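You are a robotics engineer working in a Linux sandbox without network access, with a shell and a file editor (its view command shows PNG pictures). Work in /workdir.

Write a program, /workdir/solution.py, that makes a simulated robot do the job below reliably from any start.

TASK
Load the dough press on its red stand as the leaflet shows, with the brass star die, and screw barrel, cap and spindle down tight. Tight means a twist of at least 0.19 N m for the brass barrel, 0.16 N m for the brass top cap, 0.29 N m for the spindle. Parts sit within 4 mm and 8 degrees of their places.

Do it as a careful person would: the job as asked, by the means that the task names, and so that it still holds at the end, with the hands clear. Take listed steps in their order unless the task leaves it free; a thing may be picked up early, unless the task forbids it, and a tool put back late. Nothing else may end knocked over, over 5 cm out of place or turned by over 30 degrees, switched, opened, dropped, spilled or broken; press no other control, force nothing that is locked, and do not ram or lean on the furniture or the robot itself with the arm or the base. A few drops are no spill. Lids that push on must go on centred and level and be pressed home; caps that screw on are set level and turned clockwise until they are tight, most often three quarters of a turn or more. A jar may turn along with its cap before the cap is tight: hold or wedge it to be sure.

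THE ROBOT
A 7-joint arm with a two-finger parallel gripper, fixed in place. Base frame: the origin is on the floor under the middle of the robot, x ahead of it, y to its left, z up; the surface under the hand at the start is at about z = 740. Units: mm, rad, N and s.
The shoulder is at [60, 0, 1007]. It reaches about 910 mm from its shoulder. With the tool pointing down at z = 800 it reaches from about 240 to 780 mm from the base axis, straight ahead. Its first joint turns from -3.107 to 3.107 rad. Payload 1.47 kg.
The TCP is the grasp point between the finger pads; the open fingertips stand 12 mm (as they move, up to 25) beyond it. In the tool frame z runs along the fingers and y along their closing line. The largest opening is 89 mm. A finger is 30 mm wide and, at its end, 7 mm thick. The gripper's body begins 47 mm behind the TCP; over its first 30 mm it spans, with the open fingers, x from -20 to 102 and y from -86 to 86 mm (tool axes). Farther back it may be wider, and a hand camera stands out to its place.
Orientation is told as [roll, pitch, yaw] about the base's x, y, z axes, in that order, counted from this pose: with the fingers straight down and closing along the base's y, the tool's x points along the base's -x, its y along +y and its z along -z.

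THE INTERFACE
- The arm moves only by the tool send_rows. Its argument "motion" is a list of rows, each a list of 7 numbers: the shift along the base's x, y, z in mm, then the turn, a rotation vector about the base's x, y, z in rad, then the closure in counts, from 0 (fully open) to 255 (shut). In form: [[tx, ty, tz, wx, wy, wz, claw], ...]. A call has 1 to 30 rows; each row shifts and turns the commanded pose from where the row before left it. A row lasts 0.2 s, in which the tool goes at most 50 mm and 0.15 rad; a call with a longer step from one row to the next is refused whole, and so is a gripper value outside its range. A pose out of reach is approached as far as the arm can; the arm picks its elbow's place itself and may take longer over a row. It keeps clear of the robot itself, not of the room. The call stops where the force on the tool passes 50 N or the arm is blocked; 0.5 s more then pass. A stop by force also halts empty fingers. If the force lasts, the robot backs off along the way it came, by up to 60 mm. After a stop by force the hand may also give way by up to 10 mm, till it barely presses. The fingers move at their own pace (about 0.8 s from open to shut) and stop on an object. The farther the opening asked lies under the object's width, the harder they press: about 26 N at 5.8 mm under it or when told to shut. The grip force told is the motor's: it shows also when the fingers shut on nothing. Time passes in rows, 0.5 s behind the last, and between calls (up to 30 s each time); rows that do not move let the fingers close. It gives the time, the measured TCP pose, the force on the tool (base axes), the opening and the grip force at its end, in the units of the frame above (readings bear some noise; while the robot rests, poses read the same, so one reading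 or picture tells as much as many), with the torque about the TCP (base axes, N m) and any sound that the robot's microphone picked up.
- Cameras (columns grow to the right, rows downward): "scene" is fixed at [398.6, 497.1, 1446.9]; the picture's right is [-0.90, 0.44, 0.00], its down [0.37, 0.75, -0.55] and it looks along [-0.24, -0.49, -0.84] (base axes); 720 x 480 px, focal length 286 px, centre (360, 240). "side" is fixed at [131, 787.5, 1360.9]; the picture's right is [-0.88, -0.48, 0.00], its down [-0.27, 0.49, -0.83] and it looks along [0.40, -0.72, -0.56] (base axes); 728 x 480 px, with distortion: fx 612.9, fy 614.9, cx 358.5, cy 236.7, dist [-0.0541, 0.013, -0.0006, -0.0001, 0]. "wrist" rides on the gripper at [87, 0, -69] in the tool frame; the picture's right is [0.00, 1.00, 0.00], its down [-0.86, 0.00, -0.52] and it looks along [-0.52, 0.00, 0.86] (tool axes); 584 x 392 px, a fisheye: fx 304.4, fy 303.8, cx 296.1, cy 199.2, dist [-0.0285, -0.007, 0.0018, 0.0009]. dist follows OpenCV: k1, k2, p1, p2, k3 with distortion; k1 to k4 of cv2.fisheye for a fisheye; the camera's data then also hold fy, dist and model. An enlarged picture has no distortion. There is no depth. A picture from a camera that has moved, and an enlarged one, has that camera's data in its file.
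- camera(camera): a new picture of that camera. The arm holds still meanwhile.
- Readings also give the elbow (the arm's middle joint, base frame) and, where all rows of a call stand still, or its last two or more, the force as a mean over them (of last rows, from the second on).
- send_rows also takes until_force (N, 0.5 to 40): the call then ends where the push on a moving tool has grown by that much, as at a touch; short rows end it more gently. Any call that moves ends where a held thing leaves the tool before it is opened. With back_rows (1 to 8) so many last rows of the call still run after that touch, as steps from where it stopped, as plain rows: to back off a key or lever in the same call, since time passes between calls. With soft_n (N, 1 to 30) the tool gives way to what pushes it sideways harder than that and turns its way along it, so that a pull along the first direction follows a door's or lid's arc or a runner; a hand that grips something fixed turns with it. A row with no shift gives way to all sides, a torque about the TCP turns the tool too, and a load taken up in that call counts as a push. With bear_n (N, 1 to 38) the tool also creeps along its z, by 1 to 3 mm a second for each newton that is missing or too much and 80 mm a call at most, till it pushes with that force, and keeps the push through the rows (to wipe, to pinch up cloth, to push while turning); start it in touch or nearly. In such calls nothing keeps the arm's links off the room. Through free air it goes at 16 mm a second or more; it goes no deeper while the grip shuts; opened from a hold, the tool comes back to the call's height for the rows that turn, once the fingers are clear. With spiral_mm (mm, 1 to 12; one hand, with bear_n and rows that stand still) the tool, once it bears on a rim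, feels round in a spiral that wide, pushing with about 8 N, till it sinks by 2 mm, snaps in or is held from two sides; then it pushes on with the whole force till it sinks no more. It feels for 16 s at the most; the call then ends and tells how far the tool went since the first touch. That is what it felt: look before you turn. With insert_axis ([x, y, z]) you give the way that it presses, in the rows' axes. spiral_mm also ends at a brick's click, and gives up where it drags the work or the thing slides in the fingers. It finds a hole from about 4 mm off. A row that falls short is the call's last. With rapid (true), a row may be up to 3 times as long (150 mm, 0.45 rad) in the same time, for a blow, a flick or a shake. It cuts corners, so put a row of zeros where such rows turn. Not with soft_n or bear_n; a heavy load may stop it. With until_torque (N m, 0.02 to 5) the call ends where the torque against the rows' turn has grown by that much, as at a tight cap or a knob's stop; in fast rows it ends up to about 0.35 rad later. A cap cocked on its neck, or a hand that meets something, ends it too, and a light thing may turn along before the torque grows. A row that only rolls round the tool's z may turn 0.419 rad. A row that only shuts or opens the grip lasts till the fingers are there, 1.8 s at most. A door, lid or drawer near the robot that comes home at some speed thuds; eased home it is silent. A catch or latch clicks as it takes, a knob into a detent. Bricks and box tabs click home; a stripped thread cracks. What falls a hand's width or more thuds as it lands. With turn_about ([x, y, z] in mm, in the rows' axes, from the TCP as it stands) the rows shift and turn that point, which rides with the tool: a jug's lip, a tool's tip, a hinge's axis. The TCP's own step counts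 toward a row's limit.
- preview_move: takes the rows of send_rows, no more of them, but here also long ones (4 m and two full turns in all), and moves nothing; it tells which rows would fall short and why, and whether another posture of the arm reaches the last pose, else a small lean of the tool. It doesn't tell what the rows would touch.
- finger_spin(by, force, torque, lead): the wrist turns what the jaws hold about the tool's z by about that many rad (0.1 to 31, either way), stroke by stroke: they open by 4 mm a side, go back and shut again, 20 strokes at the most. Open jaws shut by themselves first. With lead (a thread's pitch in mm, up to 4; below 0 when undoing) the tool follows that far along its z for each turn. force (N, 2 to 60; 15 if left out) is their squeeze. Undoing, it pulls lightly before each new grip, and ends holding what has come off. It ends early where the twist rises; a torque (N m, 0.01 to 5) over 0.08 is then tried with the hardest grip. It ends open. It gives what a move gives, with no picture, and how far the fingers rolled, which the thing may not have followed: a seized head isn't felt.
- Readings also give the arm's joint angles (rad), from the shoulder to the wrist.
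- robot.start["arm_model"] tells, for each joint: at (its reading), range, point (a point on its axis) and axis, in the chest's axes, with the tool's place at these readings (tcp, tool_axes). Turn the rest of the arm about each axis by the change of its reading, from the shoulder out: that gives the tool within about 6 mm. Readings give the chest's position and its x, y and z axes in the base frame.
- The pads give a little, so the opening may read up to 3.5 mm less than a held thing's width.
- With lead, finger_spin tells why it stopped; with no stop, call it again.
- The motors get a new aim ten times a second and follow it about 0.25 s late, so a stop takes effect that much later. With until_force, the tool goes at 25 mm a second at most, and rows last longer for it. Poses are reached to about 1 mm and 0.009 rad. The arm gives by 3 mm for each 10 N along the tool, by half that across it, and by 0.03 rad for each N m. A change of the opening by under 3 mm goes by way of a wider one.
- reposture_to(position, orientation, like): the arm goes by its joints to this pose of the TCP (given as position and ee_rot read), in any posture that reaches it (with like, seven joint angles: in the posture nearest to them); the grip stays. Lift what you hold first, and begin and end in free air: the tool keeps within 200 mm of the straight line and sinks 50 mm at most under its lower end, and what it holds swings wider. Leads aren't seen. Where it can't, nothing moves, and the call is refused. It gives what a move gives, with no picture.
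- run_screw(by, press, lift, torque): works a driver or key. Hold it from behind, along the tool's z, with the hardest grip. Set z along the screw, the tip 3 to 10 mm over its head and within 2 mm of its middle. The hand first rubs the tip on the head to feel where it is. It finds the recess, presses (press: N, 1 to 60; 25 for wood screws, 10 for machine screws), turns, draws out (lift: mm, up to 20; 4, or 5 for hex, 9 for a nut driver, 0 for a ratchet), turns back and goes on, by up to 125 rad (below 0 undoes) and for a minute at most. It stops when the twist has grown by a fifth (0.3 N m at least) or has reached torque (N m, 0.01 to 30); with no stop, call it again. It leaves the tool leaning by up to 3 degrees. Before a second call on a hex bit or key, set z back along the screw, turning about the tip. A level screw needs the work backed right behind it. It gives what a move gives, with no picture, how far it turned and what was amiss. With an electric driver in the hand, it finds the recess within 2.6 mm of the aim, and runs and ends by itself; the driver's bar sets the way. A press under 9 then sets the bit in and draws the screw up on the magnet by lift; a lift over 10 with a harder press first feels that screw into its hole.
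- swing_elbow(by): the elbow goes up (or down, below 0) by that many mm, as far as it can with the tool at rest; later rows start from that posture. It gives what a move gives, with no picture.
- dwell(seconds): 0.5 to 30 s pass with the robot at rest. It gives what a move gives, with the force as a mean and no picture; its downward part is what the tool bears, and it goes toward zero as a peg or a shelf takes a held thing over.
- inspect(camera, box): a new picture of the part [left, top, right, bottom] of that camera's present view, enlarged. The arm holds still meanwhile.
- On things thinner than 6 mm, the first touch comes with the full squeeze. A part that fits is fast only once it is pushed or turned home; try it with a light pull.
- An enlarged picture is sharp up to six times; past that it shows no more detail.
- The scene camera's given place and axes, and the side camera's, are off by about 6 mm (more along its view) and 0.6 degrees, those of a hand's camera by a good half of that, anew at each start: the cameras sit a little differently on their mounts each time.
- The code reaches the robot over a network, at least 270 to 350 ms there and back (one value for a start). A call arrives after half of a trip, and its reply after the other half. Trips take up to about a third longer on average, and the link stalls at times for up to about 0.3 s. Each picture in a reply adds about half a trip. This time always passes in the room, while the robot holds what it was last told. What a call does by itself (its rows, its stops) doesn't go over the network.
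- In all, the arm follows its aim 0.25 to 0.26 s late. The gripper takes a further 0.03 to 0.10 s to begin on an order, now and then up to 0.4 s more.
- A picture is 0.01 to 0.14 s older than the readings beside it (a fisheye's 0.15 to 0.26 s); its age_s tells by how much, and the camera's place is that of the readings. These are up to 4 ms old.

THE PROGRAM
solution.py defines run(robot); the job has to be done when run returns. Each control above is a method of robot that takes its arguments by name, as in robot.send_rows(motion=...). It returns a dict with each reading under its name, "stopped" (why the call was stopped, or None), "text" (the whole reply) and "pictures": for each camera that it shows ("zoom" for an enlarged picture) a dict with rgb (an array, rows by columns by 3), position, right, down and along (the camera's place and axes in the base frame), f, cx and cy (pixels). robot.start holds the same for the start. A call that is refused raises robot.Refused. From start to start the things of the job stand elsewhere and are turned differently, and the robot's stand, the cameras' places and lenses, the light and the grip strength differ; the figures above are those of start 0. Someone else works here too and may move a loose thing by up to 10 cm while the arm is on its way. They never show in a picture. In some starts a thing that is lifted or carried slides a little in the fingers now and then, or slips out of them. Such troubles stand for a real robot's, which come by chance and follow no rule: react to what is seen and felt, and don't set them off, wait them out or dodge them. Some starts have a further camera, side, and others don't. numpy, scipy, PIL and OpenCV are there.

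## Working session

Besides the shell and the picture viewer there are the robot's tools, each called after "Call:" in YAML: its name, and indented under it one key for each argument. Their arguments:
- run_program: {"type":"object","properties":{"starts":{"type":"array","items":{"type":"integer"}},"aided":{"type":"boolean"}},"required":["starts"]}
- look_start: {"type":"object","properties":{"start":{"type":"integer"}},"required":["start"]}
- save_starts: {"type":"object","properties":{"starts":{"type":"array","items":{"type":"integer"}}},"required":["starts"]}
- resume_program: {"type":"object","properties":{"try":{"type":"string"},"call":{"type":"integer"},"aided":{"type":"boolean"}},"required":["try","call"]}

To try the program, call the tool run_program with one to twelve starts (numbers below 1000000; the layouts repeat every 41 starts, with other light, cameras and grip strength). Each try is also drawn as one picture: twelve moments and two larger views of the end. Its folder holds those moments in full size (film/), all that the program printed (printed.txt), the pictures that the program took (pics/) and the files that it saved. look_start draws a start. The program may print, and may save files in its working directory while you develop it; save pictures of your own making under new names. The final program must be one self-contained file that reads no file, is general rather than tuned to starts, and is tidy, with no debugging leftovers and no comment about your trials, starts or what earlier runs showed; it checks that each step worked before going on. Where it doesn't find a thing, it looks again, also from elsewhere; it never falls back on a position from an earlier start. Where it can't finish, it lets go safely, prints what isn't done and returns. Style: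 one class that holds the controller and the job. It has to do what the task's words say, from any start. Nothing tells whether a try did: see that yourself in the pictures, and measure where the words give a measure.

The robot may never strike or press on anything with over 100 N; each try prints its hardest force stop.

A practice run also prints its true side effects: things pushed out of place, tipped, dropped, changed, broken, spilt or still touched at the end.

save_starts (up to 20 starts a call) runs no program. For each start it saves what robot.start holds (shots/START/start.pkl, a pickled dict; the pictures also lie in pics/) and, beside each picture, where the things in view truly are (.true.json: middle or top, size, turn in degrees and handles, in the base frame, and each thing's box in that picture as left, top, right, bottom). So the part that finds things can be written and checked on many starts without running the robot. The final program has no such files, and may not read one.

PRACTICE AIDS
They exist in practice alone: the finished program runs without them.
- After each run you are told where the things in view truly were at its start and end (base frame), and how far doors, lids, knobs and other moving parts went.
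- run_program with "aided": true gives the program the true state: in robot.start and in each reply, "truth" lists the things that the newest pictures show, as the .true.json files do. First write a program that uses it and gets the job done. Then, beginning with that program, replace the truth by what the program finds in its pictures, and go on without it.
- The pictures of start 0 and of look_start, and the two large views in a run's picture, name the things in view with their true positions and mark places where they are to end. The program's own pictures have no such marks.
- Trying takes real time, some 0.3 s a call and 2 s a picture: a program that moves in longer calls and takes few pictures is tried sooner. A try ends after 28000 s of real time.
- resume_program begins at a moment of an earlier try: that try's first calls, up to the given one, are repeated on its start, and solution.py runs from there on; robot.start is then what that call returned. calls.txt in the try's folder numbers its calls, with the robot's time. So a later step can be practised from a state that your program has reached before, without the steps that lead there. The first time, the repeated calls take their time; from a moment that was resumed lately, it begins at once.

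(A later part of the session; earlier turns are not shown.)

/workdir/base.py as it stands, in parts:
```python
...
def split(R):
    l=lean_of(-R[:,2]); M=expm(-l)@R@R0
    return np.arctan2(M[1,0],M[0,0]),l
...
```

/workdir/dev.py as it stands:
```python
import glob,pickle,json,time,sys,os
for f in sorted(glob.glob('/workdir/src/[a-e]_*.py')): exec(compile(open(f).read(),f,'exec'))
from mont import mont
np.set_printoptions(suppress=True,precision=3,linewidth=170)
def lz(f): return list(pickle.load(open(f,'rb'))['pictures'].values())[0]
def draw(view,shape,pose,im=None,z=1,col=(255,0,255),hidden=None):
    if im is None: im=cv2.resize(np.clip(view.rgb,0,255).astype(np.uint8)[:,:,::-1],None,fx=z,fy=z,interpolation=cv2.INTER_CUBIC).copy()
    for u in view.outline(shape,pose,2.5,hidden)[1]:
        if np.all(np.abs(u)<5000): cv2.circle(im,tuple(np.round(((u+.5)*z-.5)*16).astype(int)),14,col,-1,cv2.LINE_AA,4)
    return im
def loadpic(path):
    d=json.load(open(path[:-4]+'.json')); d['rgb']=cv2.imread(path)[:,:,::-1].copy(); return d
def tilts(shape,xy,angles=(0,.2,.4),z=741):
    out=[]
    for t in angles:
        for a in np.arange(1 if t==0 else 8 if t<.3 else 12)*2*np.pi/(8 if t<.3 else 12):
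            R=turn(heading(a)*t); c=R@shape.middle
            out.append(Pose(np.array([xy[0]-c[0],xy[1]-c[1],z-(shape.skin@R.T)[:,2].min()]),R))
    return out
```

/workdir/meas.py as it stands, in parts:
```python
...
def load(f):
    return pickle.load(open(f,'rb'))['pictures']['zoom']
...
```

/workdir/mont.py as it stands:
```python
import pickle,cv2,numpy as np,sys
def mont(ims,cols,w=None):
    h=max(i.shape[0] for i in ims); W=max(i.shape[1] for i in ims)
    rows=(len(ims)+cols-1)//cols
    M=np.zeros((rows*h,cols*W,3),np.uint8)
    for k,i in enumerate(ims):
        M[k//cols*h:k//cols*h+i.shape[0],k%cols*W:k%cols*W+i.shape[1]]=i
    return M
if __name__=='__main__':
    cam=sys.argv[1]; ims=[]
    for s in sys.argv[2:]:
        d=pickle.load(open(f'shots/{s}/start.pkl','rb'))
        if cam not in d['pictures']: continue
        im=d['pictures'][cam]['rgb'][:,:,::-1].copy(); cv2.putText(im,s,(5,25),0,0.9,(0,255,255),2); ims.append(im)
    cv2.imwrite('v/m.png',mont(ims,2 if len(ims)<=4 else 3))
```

Call:
run_program:
  starts: [13,14,15,16,17,18,20,21,22,23,24,25]
  aided: true

```text
start 13: the program ran to its end; ended at 79 s after 41 calls; force stops 0; side effects: none; picture: runs/014_start13/film.png
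truly, at the start (base frame, mm): brass star die middle [587.0, 477.0, 756.0], turned -56.0 degrees; dough roll middle [306.0, 16.0, 764.0], turned -13.0 degrees; white piston middle [600.0, -96.0, 753.0], turned -15.0 degrees; brass barrel middle [616.0, 570.0, 792.0], turned 173.0 degrees; brass top cap middle [600.0, 348.0, 757.0], turned 136.0 degrees; spindle middle [504.0, 138.0, 796.0], turned -115.0 degrees; spindle board middle [463.0, 157.0, 765.0], turned -115.0 degrees; steel saucer middle [515.0, -25.0, 746.0], turned 90.0 degrees
truly, at the end (base frame, mm): brass star die middle [587.0, 477.0, 756.0], turned -56.0 degrees; dough roll middle [306.0, 16.0, 764.0], turned -13.0 degrees; white piston middle [600.0, -96.0, 753.0], turned -15.0 degrees; brass barrel middle [616.0, 570.0, 792.0], turned 173.0 degrees; brass top cap middle [600.0, 348.0, 757.0], turned 136.0 degrees; spindle middle [504.0, 138.0, 796.0], turned -115.0 degrees; steel ribbon die middle [471.0, 549.0, 755.0], turned -100.0 degrees; die board middle [514.0, 499.0, 745.0], turned -100.0 degrees; orange laddu middle [490.0, 640.0, 763.0], turned -176.0 degrees; cup of fried rings middle [563.0, 640.0, 760.0], turned -35.0 degrees; orange laddu middle [490.0, 713.0, 763.0], turned 137.0 degrees; cup of fried coils middle [636.0, 640.0, 760.0], turned 106.0 degrees; cup of fried rings middle [563.0, 713.0, 760.0], turned -82.0 degrees; square steel tray middle [563.0, 713.0, 746.0], turned -90.0 degrees; cup of fried rings middle [636.0, 713.0, 760.0], turned 59.0 degrees

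start 14: the program ran to its end; ended at 77 s after 41 calls; force stops 0; side effects: none; picture: runs/014_start14/film.png
truly, at the start (base frame, mm): brass star die middle [608.0, 371.0, 753.0], turned -150.0 degrees; dough roll middle [479.0, -142.0, 764.0], turned 169.0 degrees; white piston middle [475.0, 198.0, 753.0], turned 79.0 degrees; brass barrel middle [401.0, 366.0, 787.0], turned 162.0 degrees; brass top cap middle [347.0, 221.0, 752.0], turned 143.0 degrees; spindle middle [652.0, 101.0, 796.0], turned -91.0 degrees
truly, at the end (base frame, mm): brass star die middle [608.0, 371.0, 753.0], turned -150.0 degrees; dough roll middle [479.0, -142.0, 764.0], turned 169.0 degrees; white piston middle [475.0, 198.0, 753.0], turned 79.0 degrees; brass barrel middle [401.0, 366.0, 787.0], turned 162.0 degrees; brass top cap middle [347.0, 221.0, 752.0], turned 143.0 degrees; spindle middle [652.0, 101.0, 796.0], turned -91.0 degrees; steel ribbon die middle [620.0, 496.0, 755.0], turned -106.0 degrees; orange laddu middle [540.0, 590.0, 763.0], turned -176.0 degrees; die board middle [657.0, 442.0, 745.0], turned -106.0 degrees; cup of fried rings middle [613.0, 590.0, 760.0], turned -35.0 degrees; orange laddu middle [540.0, 663.0, 763.0], turned 137.0 degrees; cup of fried coils middle [686.0, 590.0, 760.0], turned 106.0 degrees; cup of fried rings middle [613.0, 663.0, 760.0], turned -82.0 degrees; square steel tray middle [613.0, 663.0, 746.0], turned -90.0 degrees

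start 15: the program ran to its end; ended at 94 s after 42 calls; force stops 0; side effects: none; picture: runs/014_start15/film.png
truly, at the start (base frame, mm): brass star die middle [414.0, 162.0, 746.0], turned 26.0 degrees; dough roll middle [610.0, -140.0, 764.0], turned -140.0 degrees; white piston middle [697.0, 266.0, 753.0], turned 118.0 degrees; brass barrel middle [558.0, 492.0, 797.0], turned 66.0 degrees; brass top cap middle [435.0, 40.0, 752.0], turned -42.0 degrees; spindle middle [627.0, 89.0, 796.0], turned -89.0 degrees; steel saucer middle [515.0, -75.0, 746.0], turned 90.0 degrees; spindle board middle [582.0, 88.0, 765.0], turned -89.0 degrees; rice flour tin lid middle [300.0, -490.0, 1064.0], turned 90.0 degrees
truly, at the end (base frame, mm): brass star die middle [414.0, 162.0, 746.0], turned 26.0 degrees; dough roll middle [610.0, -140.0, 764.0], turned -140.0 degrees; white piston middle [697.0, 266.0, 753.0], turned 118.0 degrees; brass barrel middle [558.0, 492.0, 797.0], turned 66.0 degrees; brass top cap middle [435.0, 40.0, 752.0], turned -42.0 degrees; spindle middle [627.0, 89.0, 796.0], turned -89.0 degrees; steel ribbon die middle [465.0, 503.0, 755.0], turned -90.0 degrees; die board middle [515.0, 461.0, 745.0], turned -90.0 degrees; orange laddu middle [490.0, 590.0, 763.0], turned -176.0 degrees; cup of fried rings middle [563.0, 590.0, 760.0], turned -35.0 degrees; orange laddu middle [490.0, 663.0, 763.0], turned 137.0 degrees; cup of fried coils middle [636.0, 590.0, 760.0], turned 106.0 degrees; cup of fried rings middle [563.0, 663.0, 760.0], turned -82.0 degrees; square steel tray middle [563.0, 663.0, 746.0], turned -90.0 degrees; cup of fried rings middle [636.0, 663.0, 760.0], turned 59.0 degrees; orange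 laddu middle [490.0, 736.0, 763.0], turned 90.0 degrees

start 16: the program ran to its end; ended at 78 s after 41 calls; force stops 0; side effects: none; picture: runs/014_start16/film.png
truly, at the start (base frame, mm): brass star die middle [428.0, 309.0, 746.0], turned -101.0 degrees; dough roll middle [460.0, -113.0, 764.0], turned 18.0 degrees; white piston middle [568.0, 62.0, 763.0], turned 159.0 degrees; brass barrel middle [433.0, 458.0, 787.0], turned -114.0 degrees; brass top cap middle [449.0, 84.0, 752.0], turned 162.0 degrees; spindle middle [640.0, 145.0, 796.0], turned -90.0 degrees
truly, at the end (base frame, mm): brass star die middle [428.0, 309.0, 746.0], turned -101.0 degrees; dough roll middle [460.0, -113.0, 764.0], turned 18.0 degrees; white piston middle [568.0, 62.0, 763.0], turned 159.0 degrees; brass barrel middle [433.0, 458.0, 787.0], turned -114.0 degrees; brass top cap middle [449.0, 84.0, 752.0], turned 162.0 degrees; spindle middle [640.0, 145.0, 796.0], turned -90.0 degrees; steel ribbon die middle [545.0, 527.0, 755.0], turned -90.0 degrees; die board middle [595.0, 485.0, 745.0], turned -90.0 degrees; orange laddu middle [540.0, 640.0, 763.0], turned -176.0 degrees; cup of fried rings middle [613.0, 640.0, 760.0], turned -35.0 degrees; orange laddu middle [540.0, 713.0, 763.0], turned 137.0 degrees; cup of fried coils middle [686.0, 640.0, 760.0], turned 106.0 degrees; cup of fried rings middle [613.0, 713.0, 760.0], turned -82.0 degrees; square steel tray middle [613.0, 713.0, 746.0], turned -90.0 degrees

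start 17: the program ran to its end; ended at 84 s after 41 calls; force stops 0; side effects: none; picture: runs/014_start17/film.png
truly, at the start (base frame, mm): brass star die middle [655.0, 315.0, 746.0], turned 74.0 degrees; dough roll middle [607.0, 8.0, 764.0], turned -180.0 degrees; white piston middle [669.0, 165.0, 753.0], turned 87.0 degrees; brass barrel middle [521.0, 460.0, 797.0], turned -163.0 degrees; brass top cap middle [445.0, 368.0, 757.0], turned -162.0 degrees; spindle middle [590.0, 145.0, 796.0], turned -90.0 degrees; spindle board middle [545.0, 145.0, 765.0], turned -90.0 degrees; steel saucer middle [515.0, -25.0, 746.0], turned 90.0 degrees
truly, at the end (base frame, mm): brass star die middle [655.0, 315.0, 746.0], turned 74.0 degrees; dough roll middle [607.0, 8.0, 764.0], turned -180.0 degrees; white piston middle [669.0, 165.0, 753.0], turned 87.0 degrees; brass barrel middle [521.0, 460.0, 797.0], turned -163.0 degrees; brass top cap middle [445.0, 368.0, 757.0], turned -162.0 degrees; spindle middle [590.0, 145.0, 796.0], turned -90.0 degrees; steel ribbon die middle [450.0, 551.0, 755.0], turned -94.0 degrees; die board middle [497.0, 505.0, 745.0], turned -94.0 degrees; orange laddu middle [490.0, 640.0, 763.0], turned -176.0 degrees; cup of fried rings middle [563.0, 640.0, 760.0], turned -35.0 degrees; orange laddu middle [490.0, 713.0, 763.0], turned 137.0 degrees; cup of fried coils middle [636.0, 640.0, 760.0], turned 106.0 degrees; cup of fried rings middle [563.0, 713.0, 760.0], turned -82.0 degrees; square steel tray middle [563.0, 713.0, 746.0], turned -90.0 degrees; cup of fried rings middle [636.0, 713.0, 760.0], turned 59.0 degrees

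start 18: the program ran to its end; ended at 89 s after 41 calls; force stops 0; side effects: none; picture: runs/014_start18/film.png
truly, at the start (base frame, mm): brass star die middle [715.0, 135.0, 746.0], turned 28.0 degrees; dough roll middle [666.0, 47.0, 764.0], turned 73.0 degrees; white piston middle [662.0, -222.0, 753.0], turned 154.0 degrees; brass barrel middle [639.0, 312.0, 792.0], turned -16.0 degrees; brass top cap middle [440.0, -79.0, 752.0], turned -116.0 degrees; spindle middle [640.0, -105.0, 796.0], turned -90.0 degrees; steel saucer middle [565.0, -275.0, 746.0], turned 90.0 degrees; spindle board middle [595.0, -105.0, 765.0], turned -90.0 degrees
truly, at the end (base frame, mm): brass star die middle [715.0, 135.0, 746.0], turned 28.0 degrees; dough roll middle [666.0, 47.0, 764.0], turned 73.0 degrees; white piston middle [662.0, -222.0, 753.0], turned 154.0 degrees; brass barrel middle [639.0, 312.0, 792.0], turned -16.0 degrees; brass top cap middle [440.0, -79.0, 752.0], turned -116.0 degrees; spindle middle [640.0, -105.0, 796.0], turned -90.0 degrees; steel ribbon die middle [506.0, 276.0, 755.0], turned -93.0 degrees; die board middle [554.0, 232.0, 745.0], turned -93.0 degrees; orange laddu middle [540.0, 390.0, 763.0], turned -176.0 degrees; cup of fried rings middle [613.0, 390.0, 760.0], turned -35.0 degrees; orange laddu middle [540.0, 463.0, 763.0], turned 137.0 degrees; cup of fried coils middle [686.0, 390.0, 760.0], turned 106.0 degrees; cup of fried rings middle [613.0, 463.0, 760.0], turned -82.0 degrees; square steel tray middle [613.0, 463.0, 746.0], turned -90.0 degrees; cup of fried rings middle [686.0, 463.0, 760.0], turned 59.0 degrees; orange laddu middle [540.0, 536.0, 763.0], turned 90.0 degrees

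start 20: the program ran to its end; ended at 79 s after 41 calls; force stops 0; side effects: none; picture: runs/014_start20/film.png
truly, at the start (base frame, mm): brass star die middle [352.0, 231.0, 746.0], turned -82.0 degrees; dough roll middle [552.0, -218.0, 764.0], turned -20.0 degrees; white piston middle [432.0, 30.0, 753.0], turned -116.0 degrees; brass barrel middle [666.0, 223.0, 787.0], turned 15.0 degrees; brass top cap middle [354.0, 148.0, 752.0], turned -142.0 degrees; spindle middle [623.0, 31.0, 796.0], turned -98.0 degrees; steel ribbon die middle [495.0, 427.0, 755.0], turned -90.0 degrees; die board middle [545.0, 385.0, 745.0], turned -90.0 degrees; spindle board middle [579.0, 38.0, 765.0], turned -98.0 degrees
truly, at the end (base frame, mm): brass star die middle [352.0, 231.0, 746.0], turned -82.0 degrees; dough roll middle [552.0, -218.0, 764.0], turned -20.0 degrees; white piston middle [432.0, 30.0, 753.0], turned -116.0 degrees; brass barrel middle [666.0, 223.0, 787.0], turned 15.0 degrees; brass top cap middle [354.0, 148.0, 752.0], turned -142.0 degrees; spindle middle [623.0, 31.0, 796.0], turned -98.0 degrees; steel ribbon die middle [495.0, 427.0, 755.0], turned -90.0 degrees; die board middle [545.0, 385.0, 745.0], turned -90.0 degrees; orange laddu middle [490.0, 540.0, 763.0], turned -176.0 degrees; cup of fried rings middle [563.0, 540.0, 760.0], turned -35.0 degrees; orange laddu middle [490.0, 613.0, 763.0], turned 137.0 degrees; cup of fried coils middle [636.0, 540.0, 760.0], turned 106.0 degrees; cup of fried rings middle [563.0, 613.0, 760.0], turned -82.0 degrees; square steel tray middle [563.0, 613.0, 746.0], turned -90.0 degrees; cup of fried rings middle [636.0, 613.0, 760.0], turned 59.0 degrees; orange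 laddu middle [490.0, 686.0, 763.0], turned 90.0 degrees

start 21: the program ran to its end; ended at 80 s after 41 calls; force stops 0; side effects: none; picture: runs/014_start21/film.png
truly, at the start (base frame, mm): brass star die middle [660.0, 342.0, 746.0], turned -142.0 degrees; dough roll middle [704.0, 7.0, 764.0], turned -59.0 degrees; white piston middle [338.0, 139.0, 753.0], turned 78.0 degrees; brass barrel middle [406.0, 374.0, 787.0], turned 176.0 degrees; brass top cap middle [414.0, 270.0, 752.0], turned -140.0 degrees; spindle middle [590.0, 145.0, 796.0], turned -90.0 degrees; steel ribbon die middle [495.0, 527.0, 755.0], turned -90.0 degrees
truly, at the end (base frame, mm): brass star die middle [660.0, 342.0, 746.0], turned -142.0 degrees; dough roll middle [704.0, 7.0, 764.0], turned -59.0 degrees; white piston middle [338.0, 139.0, 753.0], turned 78.0 degrees; brass barrel middle [406.0, 374.0, 787.0], turned 176.0 degrees; brass top cap middle [414.0, 270.0, 752.0], turned -140.0 degrees; spindle middle [590.0, 145.0, 796.0], turned -90.0 degrees; steel ribbon die middle [495.0, 527.0, 755.0], turned -90.0 degrees; die board middle [545.0, 485.0, 745.0], turned -90.0 degrees; orange laddu middle [490.0, 640.0, 763.0], turned -176.0 degrees; cup of fried rings middle [563.0, 640.0, 760.0], turned -35.0 degrees; orange laddu middle [490.0, 713.0, 763.0], turned 137.0 degrees; cup of fried coils middle [636.0, 640.0, 760.0], turned 106.0 degrees; cup of fried rings middle [563.0, 713.0, 760.0], turned -82.0 degrees; square steel tray middle [563.0, 713.0, 746.0], turned -90.0 degrees; cup of fried rings middle [636.0, 713.0, 760.0], turned 59.0 degrees

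start 22: the program ran to its end; ended at 96 s after 42 calls; force stops 0; side effects: none; picture: runs/014_start22/film.png
truly, at the start (base frame, mm): brass star die middle [677.0, 298.0, 746.0], turned -40.0 degrees; dough roll middle [508.0, -109.0, 764.0], turned -140.0 degrees; white piston middle [398.0, 409.0, 753.0], turned 51.0 degrees; brass barrel middle [608.0, 529.0, 797.0], turned 33.0 degrees; brass top cap middle [433.0, 131.0, 752.0], turned 91.0 degrees; spindle middle [658.0, 146.0, 796.0], turned -83.0 degrees; steel saucer middle [515.0, -25.0, 746.0], turned 90.0 degrees; spindle board middle [614.0, 140.0, 765.0], turned -83.0 degrees; rice flour tin lid middle [300.0, -440.0, 1064.0], turned 90.0 degrees
truly, at the end (base frame, mm): brass star die middle [677.0, 298.0, 746.0], turned -40.0 degrees; dough roll middle [508.0, -109.0, 764.0], turned -140.0 degrees; white piston middle [398.0, 409.0, 753.0], turned 51.0 degrees; brass barrel middle [608.0, 529.0, 797.0], turned 33.0 degrees; brass top cap middle [433.0, 131.0, 752.0], turned 91.0 degrees; spindle middle [658.0, 146.0, 796.0], turned -83.0 degrees; steel ribbon die middle [522.0, 526.0, 755.0], turned -98.0 degrees; die board middle [566.0, 477.0, 745.0], turned -98.0 degrees; orange laddu middle [490.0, 640.0, 763.0], turned -176.0 degrees; cup of fried rings middle [563.0, 640.0, 760.0], turned -35.0 degrees; orange laddu middle [490.0, 713.0, 763.0], turned 137.0 degrees; cup of fried coils middle [636.0, 640.0, 760.0], turned 106.0 degrees; cup of fried rings middle [563.0, 713.0, 760.0], turned -82.0 degrees; square steel tray middle [563.0, 713.0, 746.0], turned -90.0 degrees; cup of fried rings middle [636.0, 713.0, 760.0], turned 59.0 degrees

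start 23: the program ran to its end; ended at 80 s after 41 calls; force stops 0; side effects: none; picture: runs/014_start23/film.png
truly, at the start (base frame, mm): brass star die middle [651.0, 349.0, 746.0], turned 136.0 degrees; dough roll middle [317.0, -41.0, 764.0], turned -117.0 degrees; white piston middle [648.0, 71.0, 760.0], turned 134.0 degrees; brass barrel middle [542.0, 442.0, 797.0], turned 157.0 degrees; brass top cap middle [303.0, 241.0, 752.0], turned 83.0 degrees; spindle middle [596.0, 148.0, 796.0], turned -89.0 degrees; steel saucer middle [515.0, -25.0, 746.0], turned 90.0 degrees; spindle board middle [551.0, 147.0, 765.0], turned -89.0 degrees
truly, at the end (base frame, mm): brass star die middle [651.0, 349.0, 746.0], turned 136.0 degrees; dough roll middle [317.0, -41.0, 764.0], turned -117.0 degrees; white piston middle [648.0, 71.0, 760.0], turned 134.0 degrees; brass barrel middle [542.0, 442.0, 797.0], turned 157.0 degrees; brass top cap middle [303.0, 241.0, 752.0], turned 83.0 degrees; spindle middle [596.0, 148.0, 796.0], turned -89.0 degrees; steel ribbon die middle [442.0, 521.0, 755.0], turned -74.0 degrees; die board middle [502.0, 495.0, 745.0], turned -74.0 degrees; orange laddu middle [490.0, 640.0, 763.0], turned -176.0 degrees; cup of fried rings middle [563.0, 640.0, 760.0], turned -35.0 degrees; orange laddu middle [490.0, 713.0, 763.0], turned 137.0 degrees; cup of fried coils middle [636.0, 640.0, 760.0], turned 106.0 degrees; cup of fried rings middle [563.0, 713.0, 760.0], turned -82.0 degrees; square steel tray middle [563.0, 713.0, 746.0], turned -90.0 degrees

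start 24: the program ran to its end; ended at 80 s after 41 calls; force stops 0; side effects: none; picture: runs/014_start24/film.png
truly, at the start (base frame, mm): brass star die middle [346.0, 338.0, 746.0], turned 96.0 degrees; dough roll middle [795.0, 292.0, 764.0], turned -139.0 degrees; white piston middle [512.0, 446.0, 763.0], turned -93.0 degrees; brass barrel middle [677.0, 391.0, 787.0], turned -156.0 degrees; brass top cap middle [547.0, 29.0, 752.0], turned 121.0 degrees; spindle middle [731.0, 237.0, 796.0], turned -42.0 degrees; orange laddu middle [318.0, 516.0, 763.0], turned -131.0 degrees; orange laddu middle [267.0, 568.0, 763.0], turned -178.0 degrees; steel ribbon die middle [440.0, 487.0, 755.0], turned -54.0 degrees; cup of fried rings middle [370.0, 568.0, 760.0], turned 10.0 degrees; orange laddu middle [215.0, 619.0, 763.0], turned 135.0 degrees; cup of fried rings middle [318.0, 619.0, 760.0], turned -37.0 degrees; square steel tray middle [318.0, 619.0, 746.0], turned -45.0 degrees; orange laddu middle [267.0, 671.0, 763.0], turned -84.0 degrees; die board middle [505.0, 483.0, 745.0], turned -54.0 degrees; cup of fried coils middle [421.0, 619.0, 760.0], turned 151.0 degrees
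truly, at the end (base frame, mm): brass star die middle [346.0, 338.0, 746.0], turned 96.0 degrees; dough roll middle [795.0, 292.0, 764.0], turned -139.0 degrees; white piston middle [512.0, 446.0, 763.0], turned -93.0 degrees; brass barrel middle [677.0, 391.0, 787.0], turned -156.0 degrees; brass top cap middle [547.0, 29.0, 752.0], turned 121.0 degrees; spindle middle [731.0, 237.0, 796.0], turned -42.0 degrees; steel ribbon die middle [440.0, 487.0, 755.0], turned -54.0 degrees; orange laddu middle [318.0, 516.0, 763.0], turned -131.0 degrees; die board middle [505.0, 483.0, 745.0], turned -54.0 degrees; cup of fried rings middle [370.0, 568.0, 760.0], turned 10.0 degrees; orange laddu middle [267.0, 568.0, 763.0], turned -178.0 degrees; cup of fried coils middle [421.0, 619.0, 760.0], turned 151.0 degrees; cup of fried rings middle [318.0, 619.0, 760.0], turned -37.0 degrees; square steel tray middle [318.0, 619.0, 746.0], turned -45.0 degrees

start 25: the program ran to its end; ended at 81 s after 41 calls; force stops 0; side effects: none; picture: runs/014_start25/film.png
truly, at the start (base frame, mm): brass star die middle [662.0, 359.0, 746.0], turned 82.0 degrees; dough roll middle [512.0, 22.0, 764.0], turned 170.0 degrees; white piston middle [365.0, 336.0, 753.0], turned -124.0 degrees; brass barrel middle [568.0, 436.0, 797.0], turned -161.0 degrees; brass top cap middle [628.0, 12.0, 761.0], turned 124.0 degrees; spindle middle [604.0, 156.0, 796.0], turned -89.0 degrees; steel ribbon die middle [460.0, 535.0, 755.0], turned -84.0 degrees; die board middle [514.0, 499.0, 745.0], turned -84.0 degrees; orange laddu middle [490.0, 640.0, 763.0], turned -176.0 degrees
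truly, at the end (base frame, mm): brass star die middle [662.0, 359.0, 746.0], turned 82.0 degrees; dough roll middle [512.0, 22.0, 764.0], turned 170.0 degrees; white piston middle [365.0, 336.0, 753.0], turned -124.0 degrees; brass barrel middle [568.0, 436.0, 797.0], turned -161.0 degrees; brass top cap middle [628.0, 12.0, 761.0], turned 124.0 degrees; spindle middle [604.0, 156.0, 796.0], turned -89.0 degrees; steel ribbon die middle [460.0, 535.0, 755.0], turned -84.0 degrees; die board middle [514.0, 499.0, 745.0], turned -84.0 degrees; orange laddu middle [490.0, 640.0, 763.0], turned -176.0 degrees; cup of fried rings middle [563.0, 640.0, 760.0], turned -35.0 degrees; orange laddu middle [490.0, 713.0, 763.0], turned 137.0 degrees; cup of fried coils middle [636.0, 640.0, 760.0], turned 106.0 degrees; cup of fried rings middle [563.0, 713.0, 760.0], turned -82.0 degrees; square steel tray middle [563.0, 713.0, 746.0], turned -90.0 degrees; cup of fried rings middle [636.0, 713.0, 760.0], turned 59.0 degrees
```

Call:
run_program:
  starts: [26,27,28,29,30]
  aided: true

```text
start 26: the program ran to its end; ended at 78 s after 41 calls; force stops 0; side effects: none; picture: runs/015_start26/film.png
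truly, at the start (base frame, mm): brass star die middle [329.0, 435.0, 756.0], turned 0.0 degrees; dough roll middle [807.0, 357.0, 764.0], turned 17.0 degrees; white piston middle [664.0, 41.0, 753.0], turned -114.0 degrees; brass barrel middle [603.0, 512.0, 787.0], turned -72.0 degrees; brass top cap middle [443.0, 350.0, 752.0], turned 15.0 degrees; spindle middle [668.0, 378.0, 796.0], turned -45.0 degrees; steel ribbon die middle [276.0, 535.0, 755.0], turned -52.0 degrees; die board middle [342.0, 532.0, 745.0], turned -52.0 degrees; orange laddu middle [247.0, 658.0, 763.0], turned -131.0 degrees; cup of fried rings middle [299.0, 709.0, 760.0], turned 10.0 degrees; spindle board middle [636.0, 346.0, 765.0], turned -45.0 degrees; orange laddu middle [196.0, 709.0, 763.0], turned -178.0 degrees
truly, at the end (base frame, mm): brass star die middle [329.0, 435.0, 756.0], turned 0.0 degrees; dough roll middle [807.0, 357.0, 764.0], turned 17.0 degrees; white piston middle [664.0, 41.0, 753.0], turned -114.0 degrees; brass barrel middle [603.0, 512.0, 787.0], turned -72.0 degrees; brass top cap middle [443.0, 350.0, 752.0], turned 15.0 degrees; spindle middle [668.0, 378.0, 796.0], turned -45.0 degrees; steel ribbon die middle [276.0, 535.0, 755.0], turned -52.0 degrees; die board middle [342.0, 532.0, 745.0], turned -52.0 degrees; orange laddu middle [247.0, 658.0, 763.0], turned -131.0 degrees; cup of fried rings middle [299.0, 709.0, 760.0], turned 10.0 degrees; cup of fried coils middle [351.0, 761.0, 760.0], turned 151.0 degrees; orange laddu middle [196.0, 709.0, 763.0], turned -178.0 degrees; cup of fried rings middle [247.0, 761.0, 760.0], turned -37.0 degrees; square steel tray middle [247.0, 761.0, 746.0], turned -45.0 degrees; cup of fried rings middle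 [299.0, 812.0, 760.0], turned 104.0 degrees; orange laddu middle [144.0, 761.0, 763.0], turned 135.0 degrees

start 27: the program ran to its end; ended at 79 s after 41 calls; force stops 0; side effects: none; picture: runs/015_start27/film.png
truly, at the start (base frame, mm): brass star die middle [645.0, 314.0, 753.0], turned 13.0 degrees; dough roll middle [454.0, -269.0, 764.0], turned -89.0 degrees; white piston middle [435.0, 31.0, 753.0], turned 34.0 degrees; brass barrel middle [745.0, 218.0, 787.0], turned -55.0 degrees; brass top cap middle [650.0, -302.0, 752.0], turned -16.0 degrees; spindle middle [716.0, -104.0, 796.0], turned -90.0 degrees; steel ribbon die middle [539.0, 288.0, 755.0], turned -97.0 degrees; orange laddu middle [540.0, 390.0, 763.0], turned -176.0 degrees; die board middle [584.0, 240.0, 745.0], turned -97.0 degrees; cup of fried rings middle [613.0, 390.0, 760.0], turned -35.0 degrees; orange laddu middle [540.0, 463.0, 763.0], turned 137.0 degrees
truly, at the end (base frame, mm): brass star die middle [645.0, 314.0, 753.0], turned 13.0 degrees; dough roll middle [454.0, -269.0, 764.0], turned -89.0 degrees; white piston middle [435.0, 31.0, 753.0], turned 34.0 degrees; brass barrel middle [745.0, 218.0, 787.0], turned -55.0 degrees; brass top cap middle [650.0, -302.0, 752.0], turned -16.0 degrees; spindle middle [716.0, -104.0, 796.0], turned -90.0 degrees; steel ribbon die middle [539.0, 288.0, 755.0], turned -97.0 degrees; die board middle [584.0, 240.0, 745.0], turned -97.0 degrees; orange laddu middle [540.0, 390.0, 763.0], turned -176.0 degrees; cup of fried rings middle [613.0, 390.0, 760.0], turned -35.0 degrees; orange laddu middle [540.0, 463.0, 763.0], turned 137.0 degrees; cup of fried coils middle [686.0, 390.0,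 760.0], turned 106.0 degrees; cup of fried rings middle [613.0, 463.0, 760.0], turned -82.0 degrees; square steel tray middle [613.0, 463.0, 746.0], turned -90.0 degrees; cup of fried rings middle [686.0, 463.0, 760.0], turned 59.0 degrees; orange laddu middle [540.0, 536.0, 763.0], turned 90.0 degrees

start 28: the program ran to its end; ended at 78 s after 41 calls; force stops 0; side effects: none; picture: runs/015_start28/film.png
truly, at the start (base frame, mm): brass star die middle [570.0, 485.0, 756.0], turned -105.0 degrees; dough roll middle [429.0, 98.0, 764.0], turned -18.0 degrees; white piston middle [387.0, 165.0, 753.0], turned 28.0 degrees; brass barrel middle [674.0, 468.0, 792.0], turned 171.0 degrees; brass top cap middle [665.0, -20.0, 752.0], turned 39.0 degrees; spindle middle [637.0, 148.0, 796.0], turned -85.0 degrees; spindle board middle [592.0, 144.0, 765.0], turned -85.0 degrees; steel saucer middle [515.0, -25.0, 746.0], turned 90.0 degrees
truly, at the end (base frame, mm): brass star die middle [570.0, 485.0, 756.0], turned -105.0 degrees; dough roll middle [429.0, 98.0, 764.0], turned -18.0 degrees; white piston middle [387.0, 165.0, 753.0], turned 28.0 degrees; brass barrel middle [674.0, 468.0, 792.0], turned 171.0 degrees; brass top cap middle [665.0, -20.0, 752.0], turned 39.0 degrees; spindle middle [637.0, 148.0, 796.0], turned -85.0 degrees; steel ribbon die middle [514.0, 557.0, 755.0], turned -90.0 degrees; die board middle [564.0, 515.0, 745.0], turned -90.0 degrees; orange laddu middle [490.0, 640.0, 763.0], turned -176.0 degrees; cup of fried rings middle [563.0, 640.0, 760.0], turned -35.0 degrees; orange laddu middle [490.0, 713.0, 763.0], turned 137.0 degrees; cup of fried coils middle [636.0, 640.0, 760.0], turned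 106.0 degrees; cup of fried rings middle [563.0, 713.0, 760.0], turned -82.0 degrees; square steel tray middle [563.0, 713.0, 746.0], turned -90.0 degrees; cup of fried rings middle [636.0, 713.0, 760.0], turned 59.0 degrees

start 29: the program ran to its end; ended at 91 s after 42 calls; force stops 0; side effects: none; picture: runs/015_start29/film.png
truly, at the start (base frame, mm): brass star die middle [447.0, 348.0, 746.0], turned 109.0 degrees; dough roll middle [477.0, -98.0, 764.0], turned -171.0 degrees; white piston middle [724.0, 340.0, 753.0], turned 55.0 degrees; brass barrel middle [595.0, 463.0, 797.0], turned -92.0 degrees; brass top cap middle [737.0, 19.0, 752.0], turned 103.0 degrees; spindle middle [607.0, 132.0, 796.0], turned -102.0 degrees; steel saucer middle [565.0, -25.0, 746.0], turned 90.0 degrees; spindle board middle [563.0, 141.0, 765.0], turned -102.0 degrees; rice flour tin lid middle [350.0, -440.0, 1064.0], turned 90.0 degrees; rice flour tin middle [350.0, -440.0, 1008.0], turned 90.0 degrees
truly, at the end (base frame, mm): brass star die middle [447.0, 348.0, 746.0], turned 109.0 degrees; dough roll middle [477.0, -98.0, 764.0], turned -171.0 degrees; white piston middle [724.0, 340.0, 753.0], turned 55.0 degrees; brass barrel middle [595.0, 463.0, 797.0], turned -92.0 degrees; brass top cap middle [737.0, 19.0, 752.0], turned 103.0 degrees; spindle middle [607.0, 132.0, 796.0], turned -102.0 degrees; steel ribbon die middle [612.0, 553.0, 755.0], turned -95.0 degrees; orange laddu middle [540.0, 640.0, 763.0], turned -176.0 degrees; die board middle [659.0, 507.0, 745.0], turned -95.0 degrees; cup of fried rings middle [613.0, 640.0, 760.0], turned -35.0 degrees; orange laddu middle [540.0, 713.0, 763.0], turned 137.0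 degrees; cup of fried coils middle [686.0, 640.0, 760.0], turned 106.0 degrees; cup of fried rings middle [613.0, 713.0, 760.0], turned -82.0 degrees; square steel tray middle [613.0, 713.0, 746.0], turned -90.0 degrees; cup of fried rings middle [686.0, 713.0, 760.0], turned 59.0 degrees

start 30: the program ran to its end; ended at 77 s after 41 calls; force stops 0; side effects: none; picture: runs/015_start30/film.png
truly, at the start (base frame, mm): brass star die middle [382.0, 407.0, 746.0], turned 88.0 degrees; dough roll middle [582.0, 131.0, 764.0], turned 107.0 degrees; white piston middle [513.0, 286.0, 753.0], turned -123.0 degrees; brass barrel middle [380.0, 663.0, 793.0], turned 103.0 degrees; brass top cap middle [266.0, 392.0, 752.0], turned 120.0 degrees; spindle middle [604.0, 475.0, 796.0], turned -40.0 degrees; steel ribbon die middle [222.0, 588.0, 755.0], turned -27.0 degrees
truly, at the end (base frame, mm): brass star die middle [382.0, 407.0, 746.0], turned 88.0 degrees; dough roll middle [582.0, 131.0, 764.0], turned 107.0 degrees; white piston middle [513.0, 286.0, 753.0], turned -123.0 degrees; brass barrel middle [380.0, 663.0, 793.0], turned 103.0 degrees; brass top cap middle [266.0, 392.0, 752.0], turned 120.0 degrees; spindle middle [604.0, 475.0, 796.0], turned -40.0 degrees; steel ribbon die middle [222.0, 588.0, 755.0], turned -27.0 degrees; die board middle [282.0, 613.0, 745.0], turned -27.0 degrees; orange laddu middle [177.0, 728.0, 763.0], turned -131.0 degrees; cup of fried rings middle [228.0, 780.0, 760.0], turned 10.0 degrees; orange laddu middle [125.0, 780.0, 763.0], turned -178.0 degrees; cup of fried coils middle [280.0, 832.0, 760.0], turned 151.0 degrees; cup of fried rings middle [177.0, 832.0, 760.0], turned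 -37.0 degrees; square steel tray middle [177.0, 832.0, 746.0], turned -45.0 degrees; cup of fried rings middle [228.0, 883.0, 760.0], turned 104.0 degrees; orange laddu middle [74.0, 832.0, 763.0], turned 135.0 degrees
```

```bash
cd /workdir; python - <<'E'
from dev import *
for s in range(31):
    d=pickle.load(open(f'shots/{s}/start.pkl','rb'))
    f=glob.glob(f'runs/01[2-5]_start{s}/calls.txt')[0]
    L=open(f).read().split('\n')
    print(s,d['position'],d['ee_rot'],np.round(d['joint angles'],1),d['elbow'],[l.split()[1:4] for l in L[2:4]] if s in(0,15) else '')
E
head -8 runs/014_start15/calls.txt | cut -c1-250
```

```text
0 [431.3, 16.9, 1026.4] [0.0, 0.0, 0.0] [ 1.4 -0.8 -1.   2.2 -0.7  1.5 -2.5] [67.0, -199.9, 1225.0] [['3.8', 's', 'preview_move'], ['6.3', 's', 'reposture_to']]
1 [467.8, 14.1, 1019.3] [0.0, 0.0, 0.0] [ 1.5 -0.7 -1.1  2.1 -0.6  1.5 -2.6] [89.9, -180.9, 1239.0] 
2 [458.2, 274.1, 1007.9] [0.0, 0.0, 0.0] [ 0.5  0.   0.1  1.9 -0.   1.2 -2.5] [110.1, 32.8, 1297.4] 
3 [344.2, 160.6, 1090.8] [0.0, 0.0, 0.0] [ 1.1 -0.6 -0.4  2.2 -0.2  1.5 -2.4] [30.5, -117.3, 1279.7] 
4 [411.9, -182.8, 1037.6] [0.0, 0.0, 0.0] [-0.7 -0.3  0.2  2.1  0.1  1.3  2.6] [40.6, 31.9, 1304.0] 
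5 [528.8, -73.1, 1014.9] [0.0, 0.0, 0.0] [-2.  -0.9  1.3  1.8  0.8  1.6  2.4] [185.0, 174.0, 1207.1] 
6 [425.3, 322.8, 1022.0] [0.0, 0.0, 0.0] [ 0.7  0.   0.   1.8 -0.   1.3 -2.4] [106.3, 41.1, 1298.6] 
7 [212.8, 361.5, 1097.1] [0.0, 0.0, 0.0] [ 1.2 -0.3 -0.   2.  -0.   1.5 -2. ] [47.6, -29.8, 1301.7] 
8 [327.6, 420.9, 1023.6] [0.0, 0.0, 0.0] [ 1.   0.1  0.   1.8  0.   1.3 -2.1] [99.7, 61.1, 1295.6] 
9 [423.0, 291.9, 1092.2] [0.0, 0.0, 0.0] [ 0.7 -0.   0.   1.7  0.   1.5 -2.5] [91.7, 24.4, 1303.0] 
10 [411.4, 256.5, 1100.7] [0.0, 0.0, 0.0] [ 0.6 -0.1 -0.   1.8  0.   1.5 -2.5] [66.7, 7.4, 1303.0] 
11 [223.2, 400.3, 1108.7] [0.0, 0.0, 0.0] [ 1.2 -0.1  0.   1.8  0.   1.5 -2. ] [62.9, 6.0, 1306.3] 
12 [452.7, 96.2, 1051.9] [0.0, 0.0, 0.0] [ 1.  -0.3 -0.6  2.1 -0.2  1.4 -2.7] [56.7, -58.7, 1299.7] 
13 [332.8, 134.1, 1076.8] [0.0, 0.0, 0.002] [ 1.1 -0.7 -0.4  2.2 -0.3  1.5 -2.4] [10.4, -141.1, 1266.5] 
14 [311.3, 368.2, 1083.4] [0.0, 0.0, 0.0] [ 1.  -0.1  0.   1.8  0.   1.4 -2.2] [73.1, 19.3, 1304.4] 
15 [387.9, -56.6, 1097.1] [0.0, 0.0, 0.0] [ 1.2 -0.9 -0.8  2.1 -0.6  1.8 -2.7] [11.3, -201.9, 1218.2] [['18.9', 's', 'reposture_to'], ['22.3', 's', 'send_rows']]
16 [370.0, 302.3, 1105.5] [0.0, 0.0, 0.002] [ 0.8 -0.1  0.   1.8  0.   1.5 -2.4] [63.9, 7.0, 1306.0] 
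17 [362.6, 146.9, 1098.9] [0.0, 0.0, 0.0] [ 1.5 -0.7 -0.7  2.1 -0.4  1.6 -2.2] [86.6, -163.4, 1256.3] 
18 [356.9, -156.1, 1110.1] [0.0, 0.0, 0.0] [-0.6 -0.5  0.1  2.1  0.   1.5  2.6] [-8.4, 52.8, 1294.4] 
19 [35.8, -363.3, 1079.9] [0.0, 0.0, 0.0] [-1.6 -0.4  0.   2.1  0.   1.4  1.5] [66.2, 59.8, 1299.9] 
20 [379.9, 241.5, 1089.3] [0.0, 0.0, 0.0] [ 0.8 -0.3 -0.1  2.  -0.   1.4 -2.5] [44.9, -25.5, 1298.9] 
21 [271.4, 336.1, 1088.7] [0.0, 0.0, 0.0] [ 1.  -0.3  0.   2.   0.   1.4 -2.1] [44.8, -22.9, 1302.1] 
22 [438.4, -13.3, 1067.4] [0.0, 0.0, 0.0] [ 1.3 -0.8 -0.9  2.1 -0.6  1.6 -2.6] [59.1, -193.9, 1236.1] 
23 [425.4, 33.2, 1111.3] [0.0, 0.0, 0.0] [ 1.4 -0.7 -0.9  2.  -0.5  1.7 -2.5] [70.8, -175.6, 1249.6] 
24 [224.5, 351.3, 1027.8] [0.0, 0.0, 0.0] [ 1.2 -0.3 -0.   2.2 -0.   1.3 -2. ] [42.7, -34.6, 1304.0] 
25 [294.8, 438.1, 1065.2] [0.0, 0.0, 0.0] [ 1.1  0.1  0.   1.7  0.   1.4 -2.1] [94.8, 58.5, 1296.8] 
26 [318.9, 392.3, 1034.0] [0.0, 0.0, 0.0] [ 1.  -0.   0.   1.9  0.   1.3 -2.2] [83.8, 35.6, 1300.7] 
27 [397.5, 237.1, 1087.0] [0.0, 0.0, 0.0] [ 0.8 -0.2 -0.2  1.9 -0.   1.4 -2.5] [57.5, -15.9, 1303.5] 
28 [408.3, 143.3, 1052.5] [0.0, 0.0, 0.0] [ 1.2 -0.5 -0.7  2.1 -0.3  1.4 -2.5] [57.5, -101.4, 1286.9] 
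29 [437.2, -36.4, 1042.4] [-0.002, -0.002, 0.0] [ 1.3 -0.9 -1.   2.1 -0.7  1.6 -2.6] [54.3, -206.5, 1224.0] 
30 [65.0, 449.1, 1112.0] [0.0, 0.0, 0.0] [ 1.5 -0.1  0.   1.7  0.   1.5 -1.6] [60.1, 27.8, 1303.1] 
1 8.6 s send_rows
2 12.8 s send_rows
3 18.9 s reposture_to
4 22.3 s send_rows
5 22.7 s inspect
6 28.8 s send_rows
7 29.1 s inspect
8 33.2 s send_rows
```

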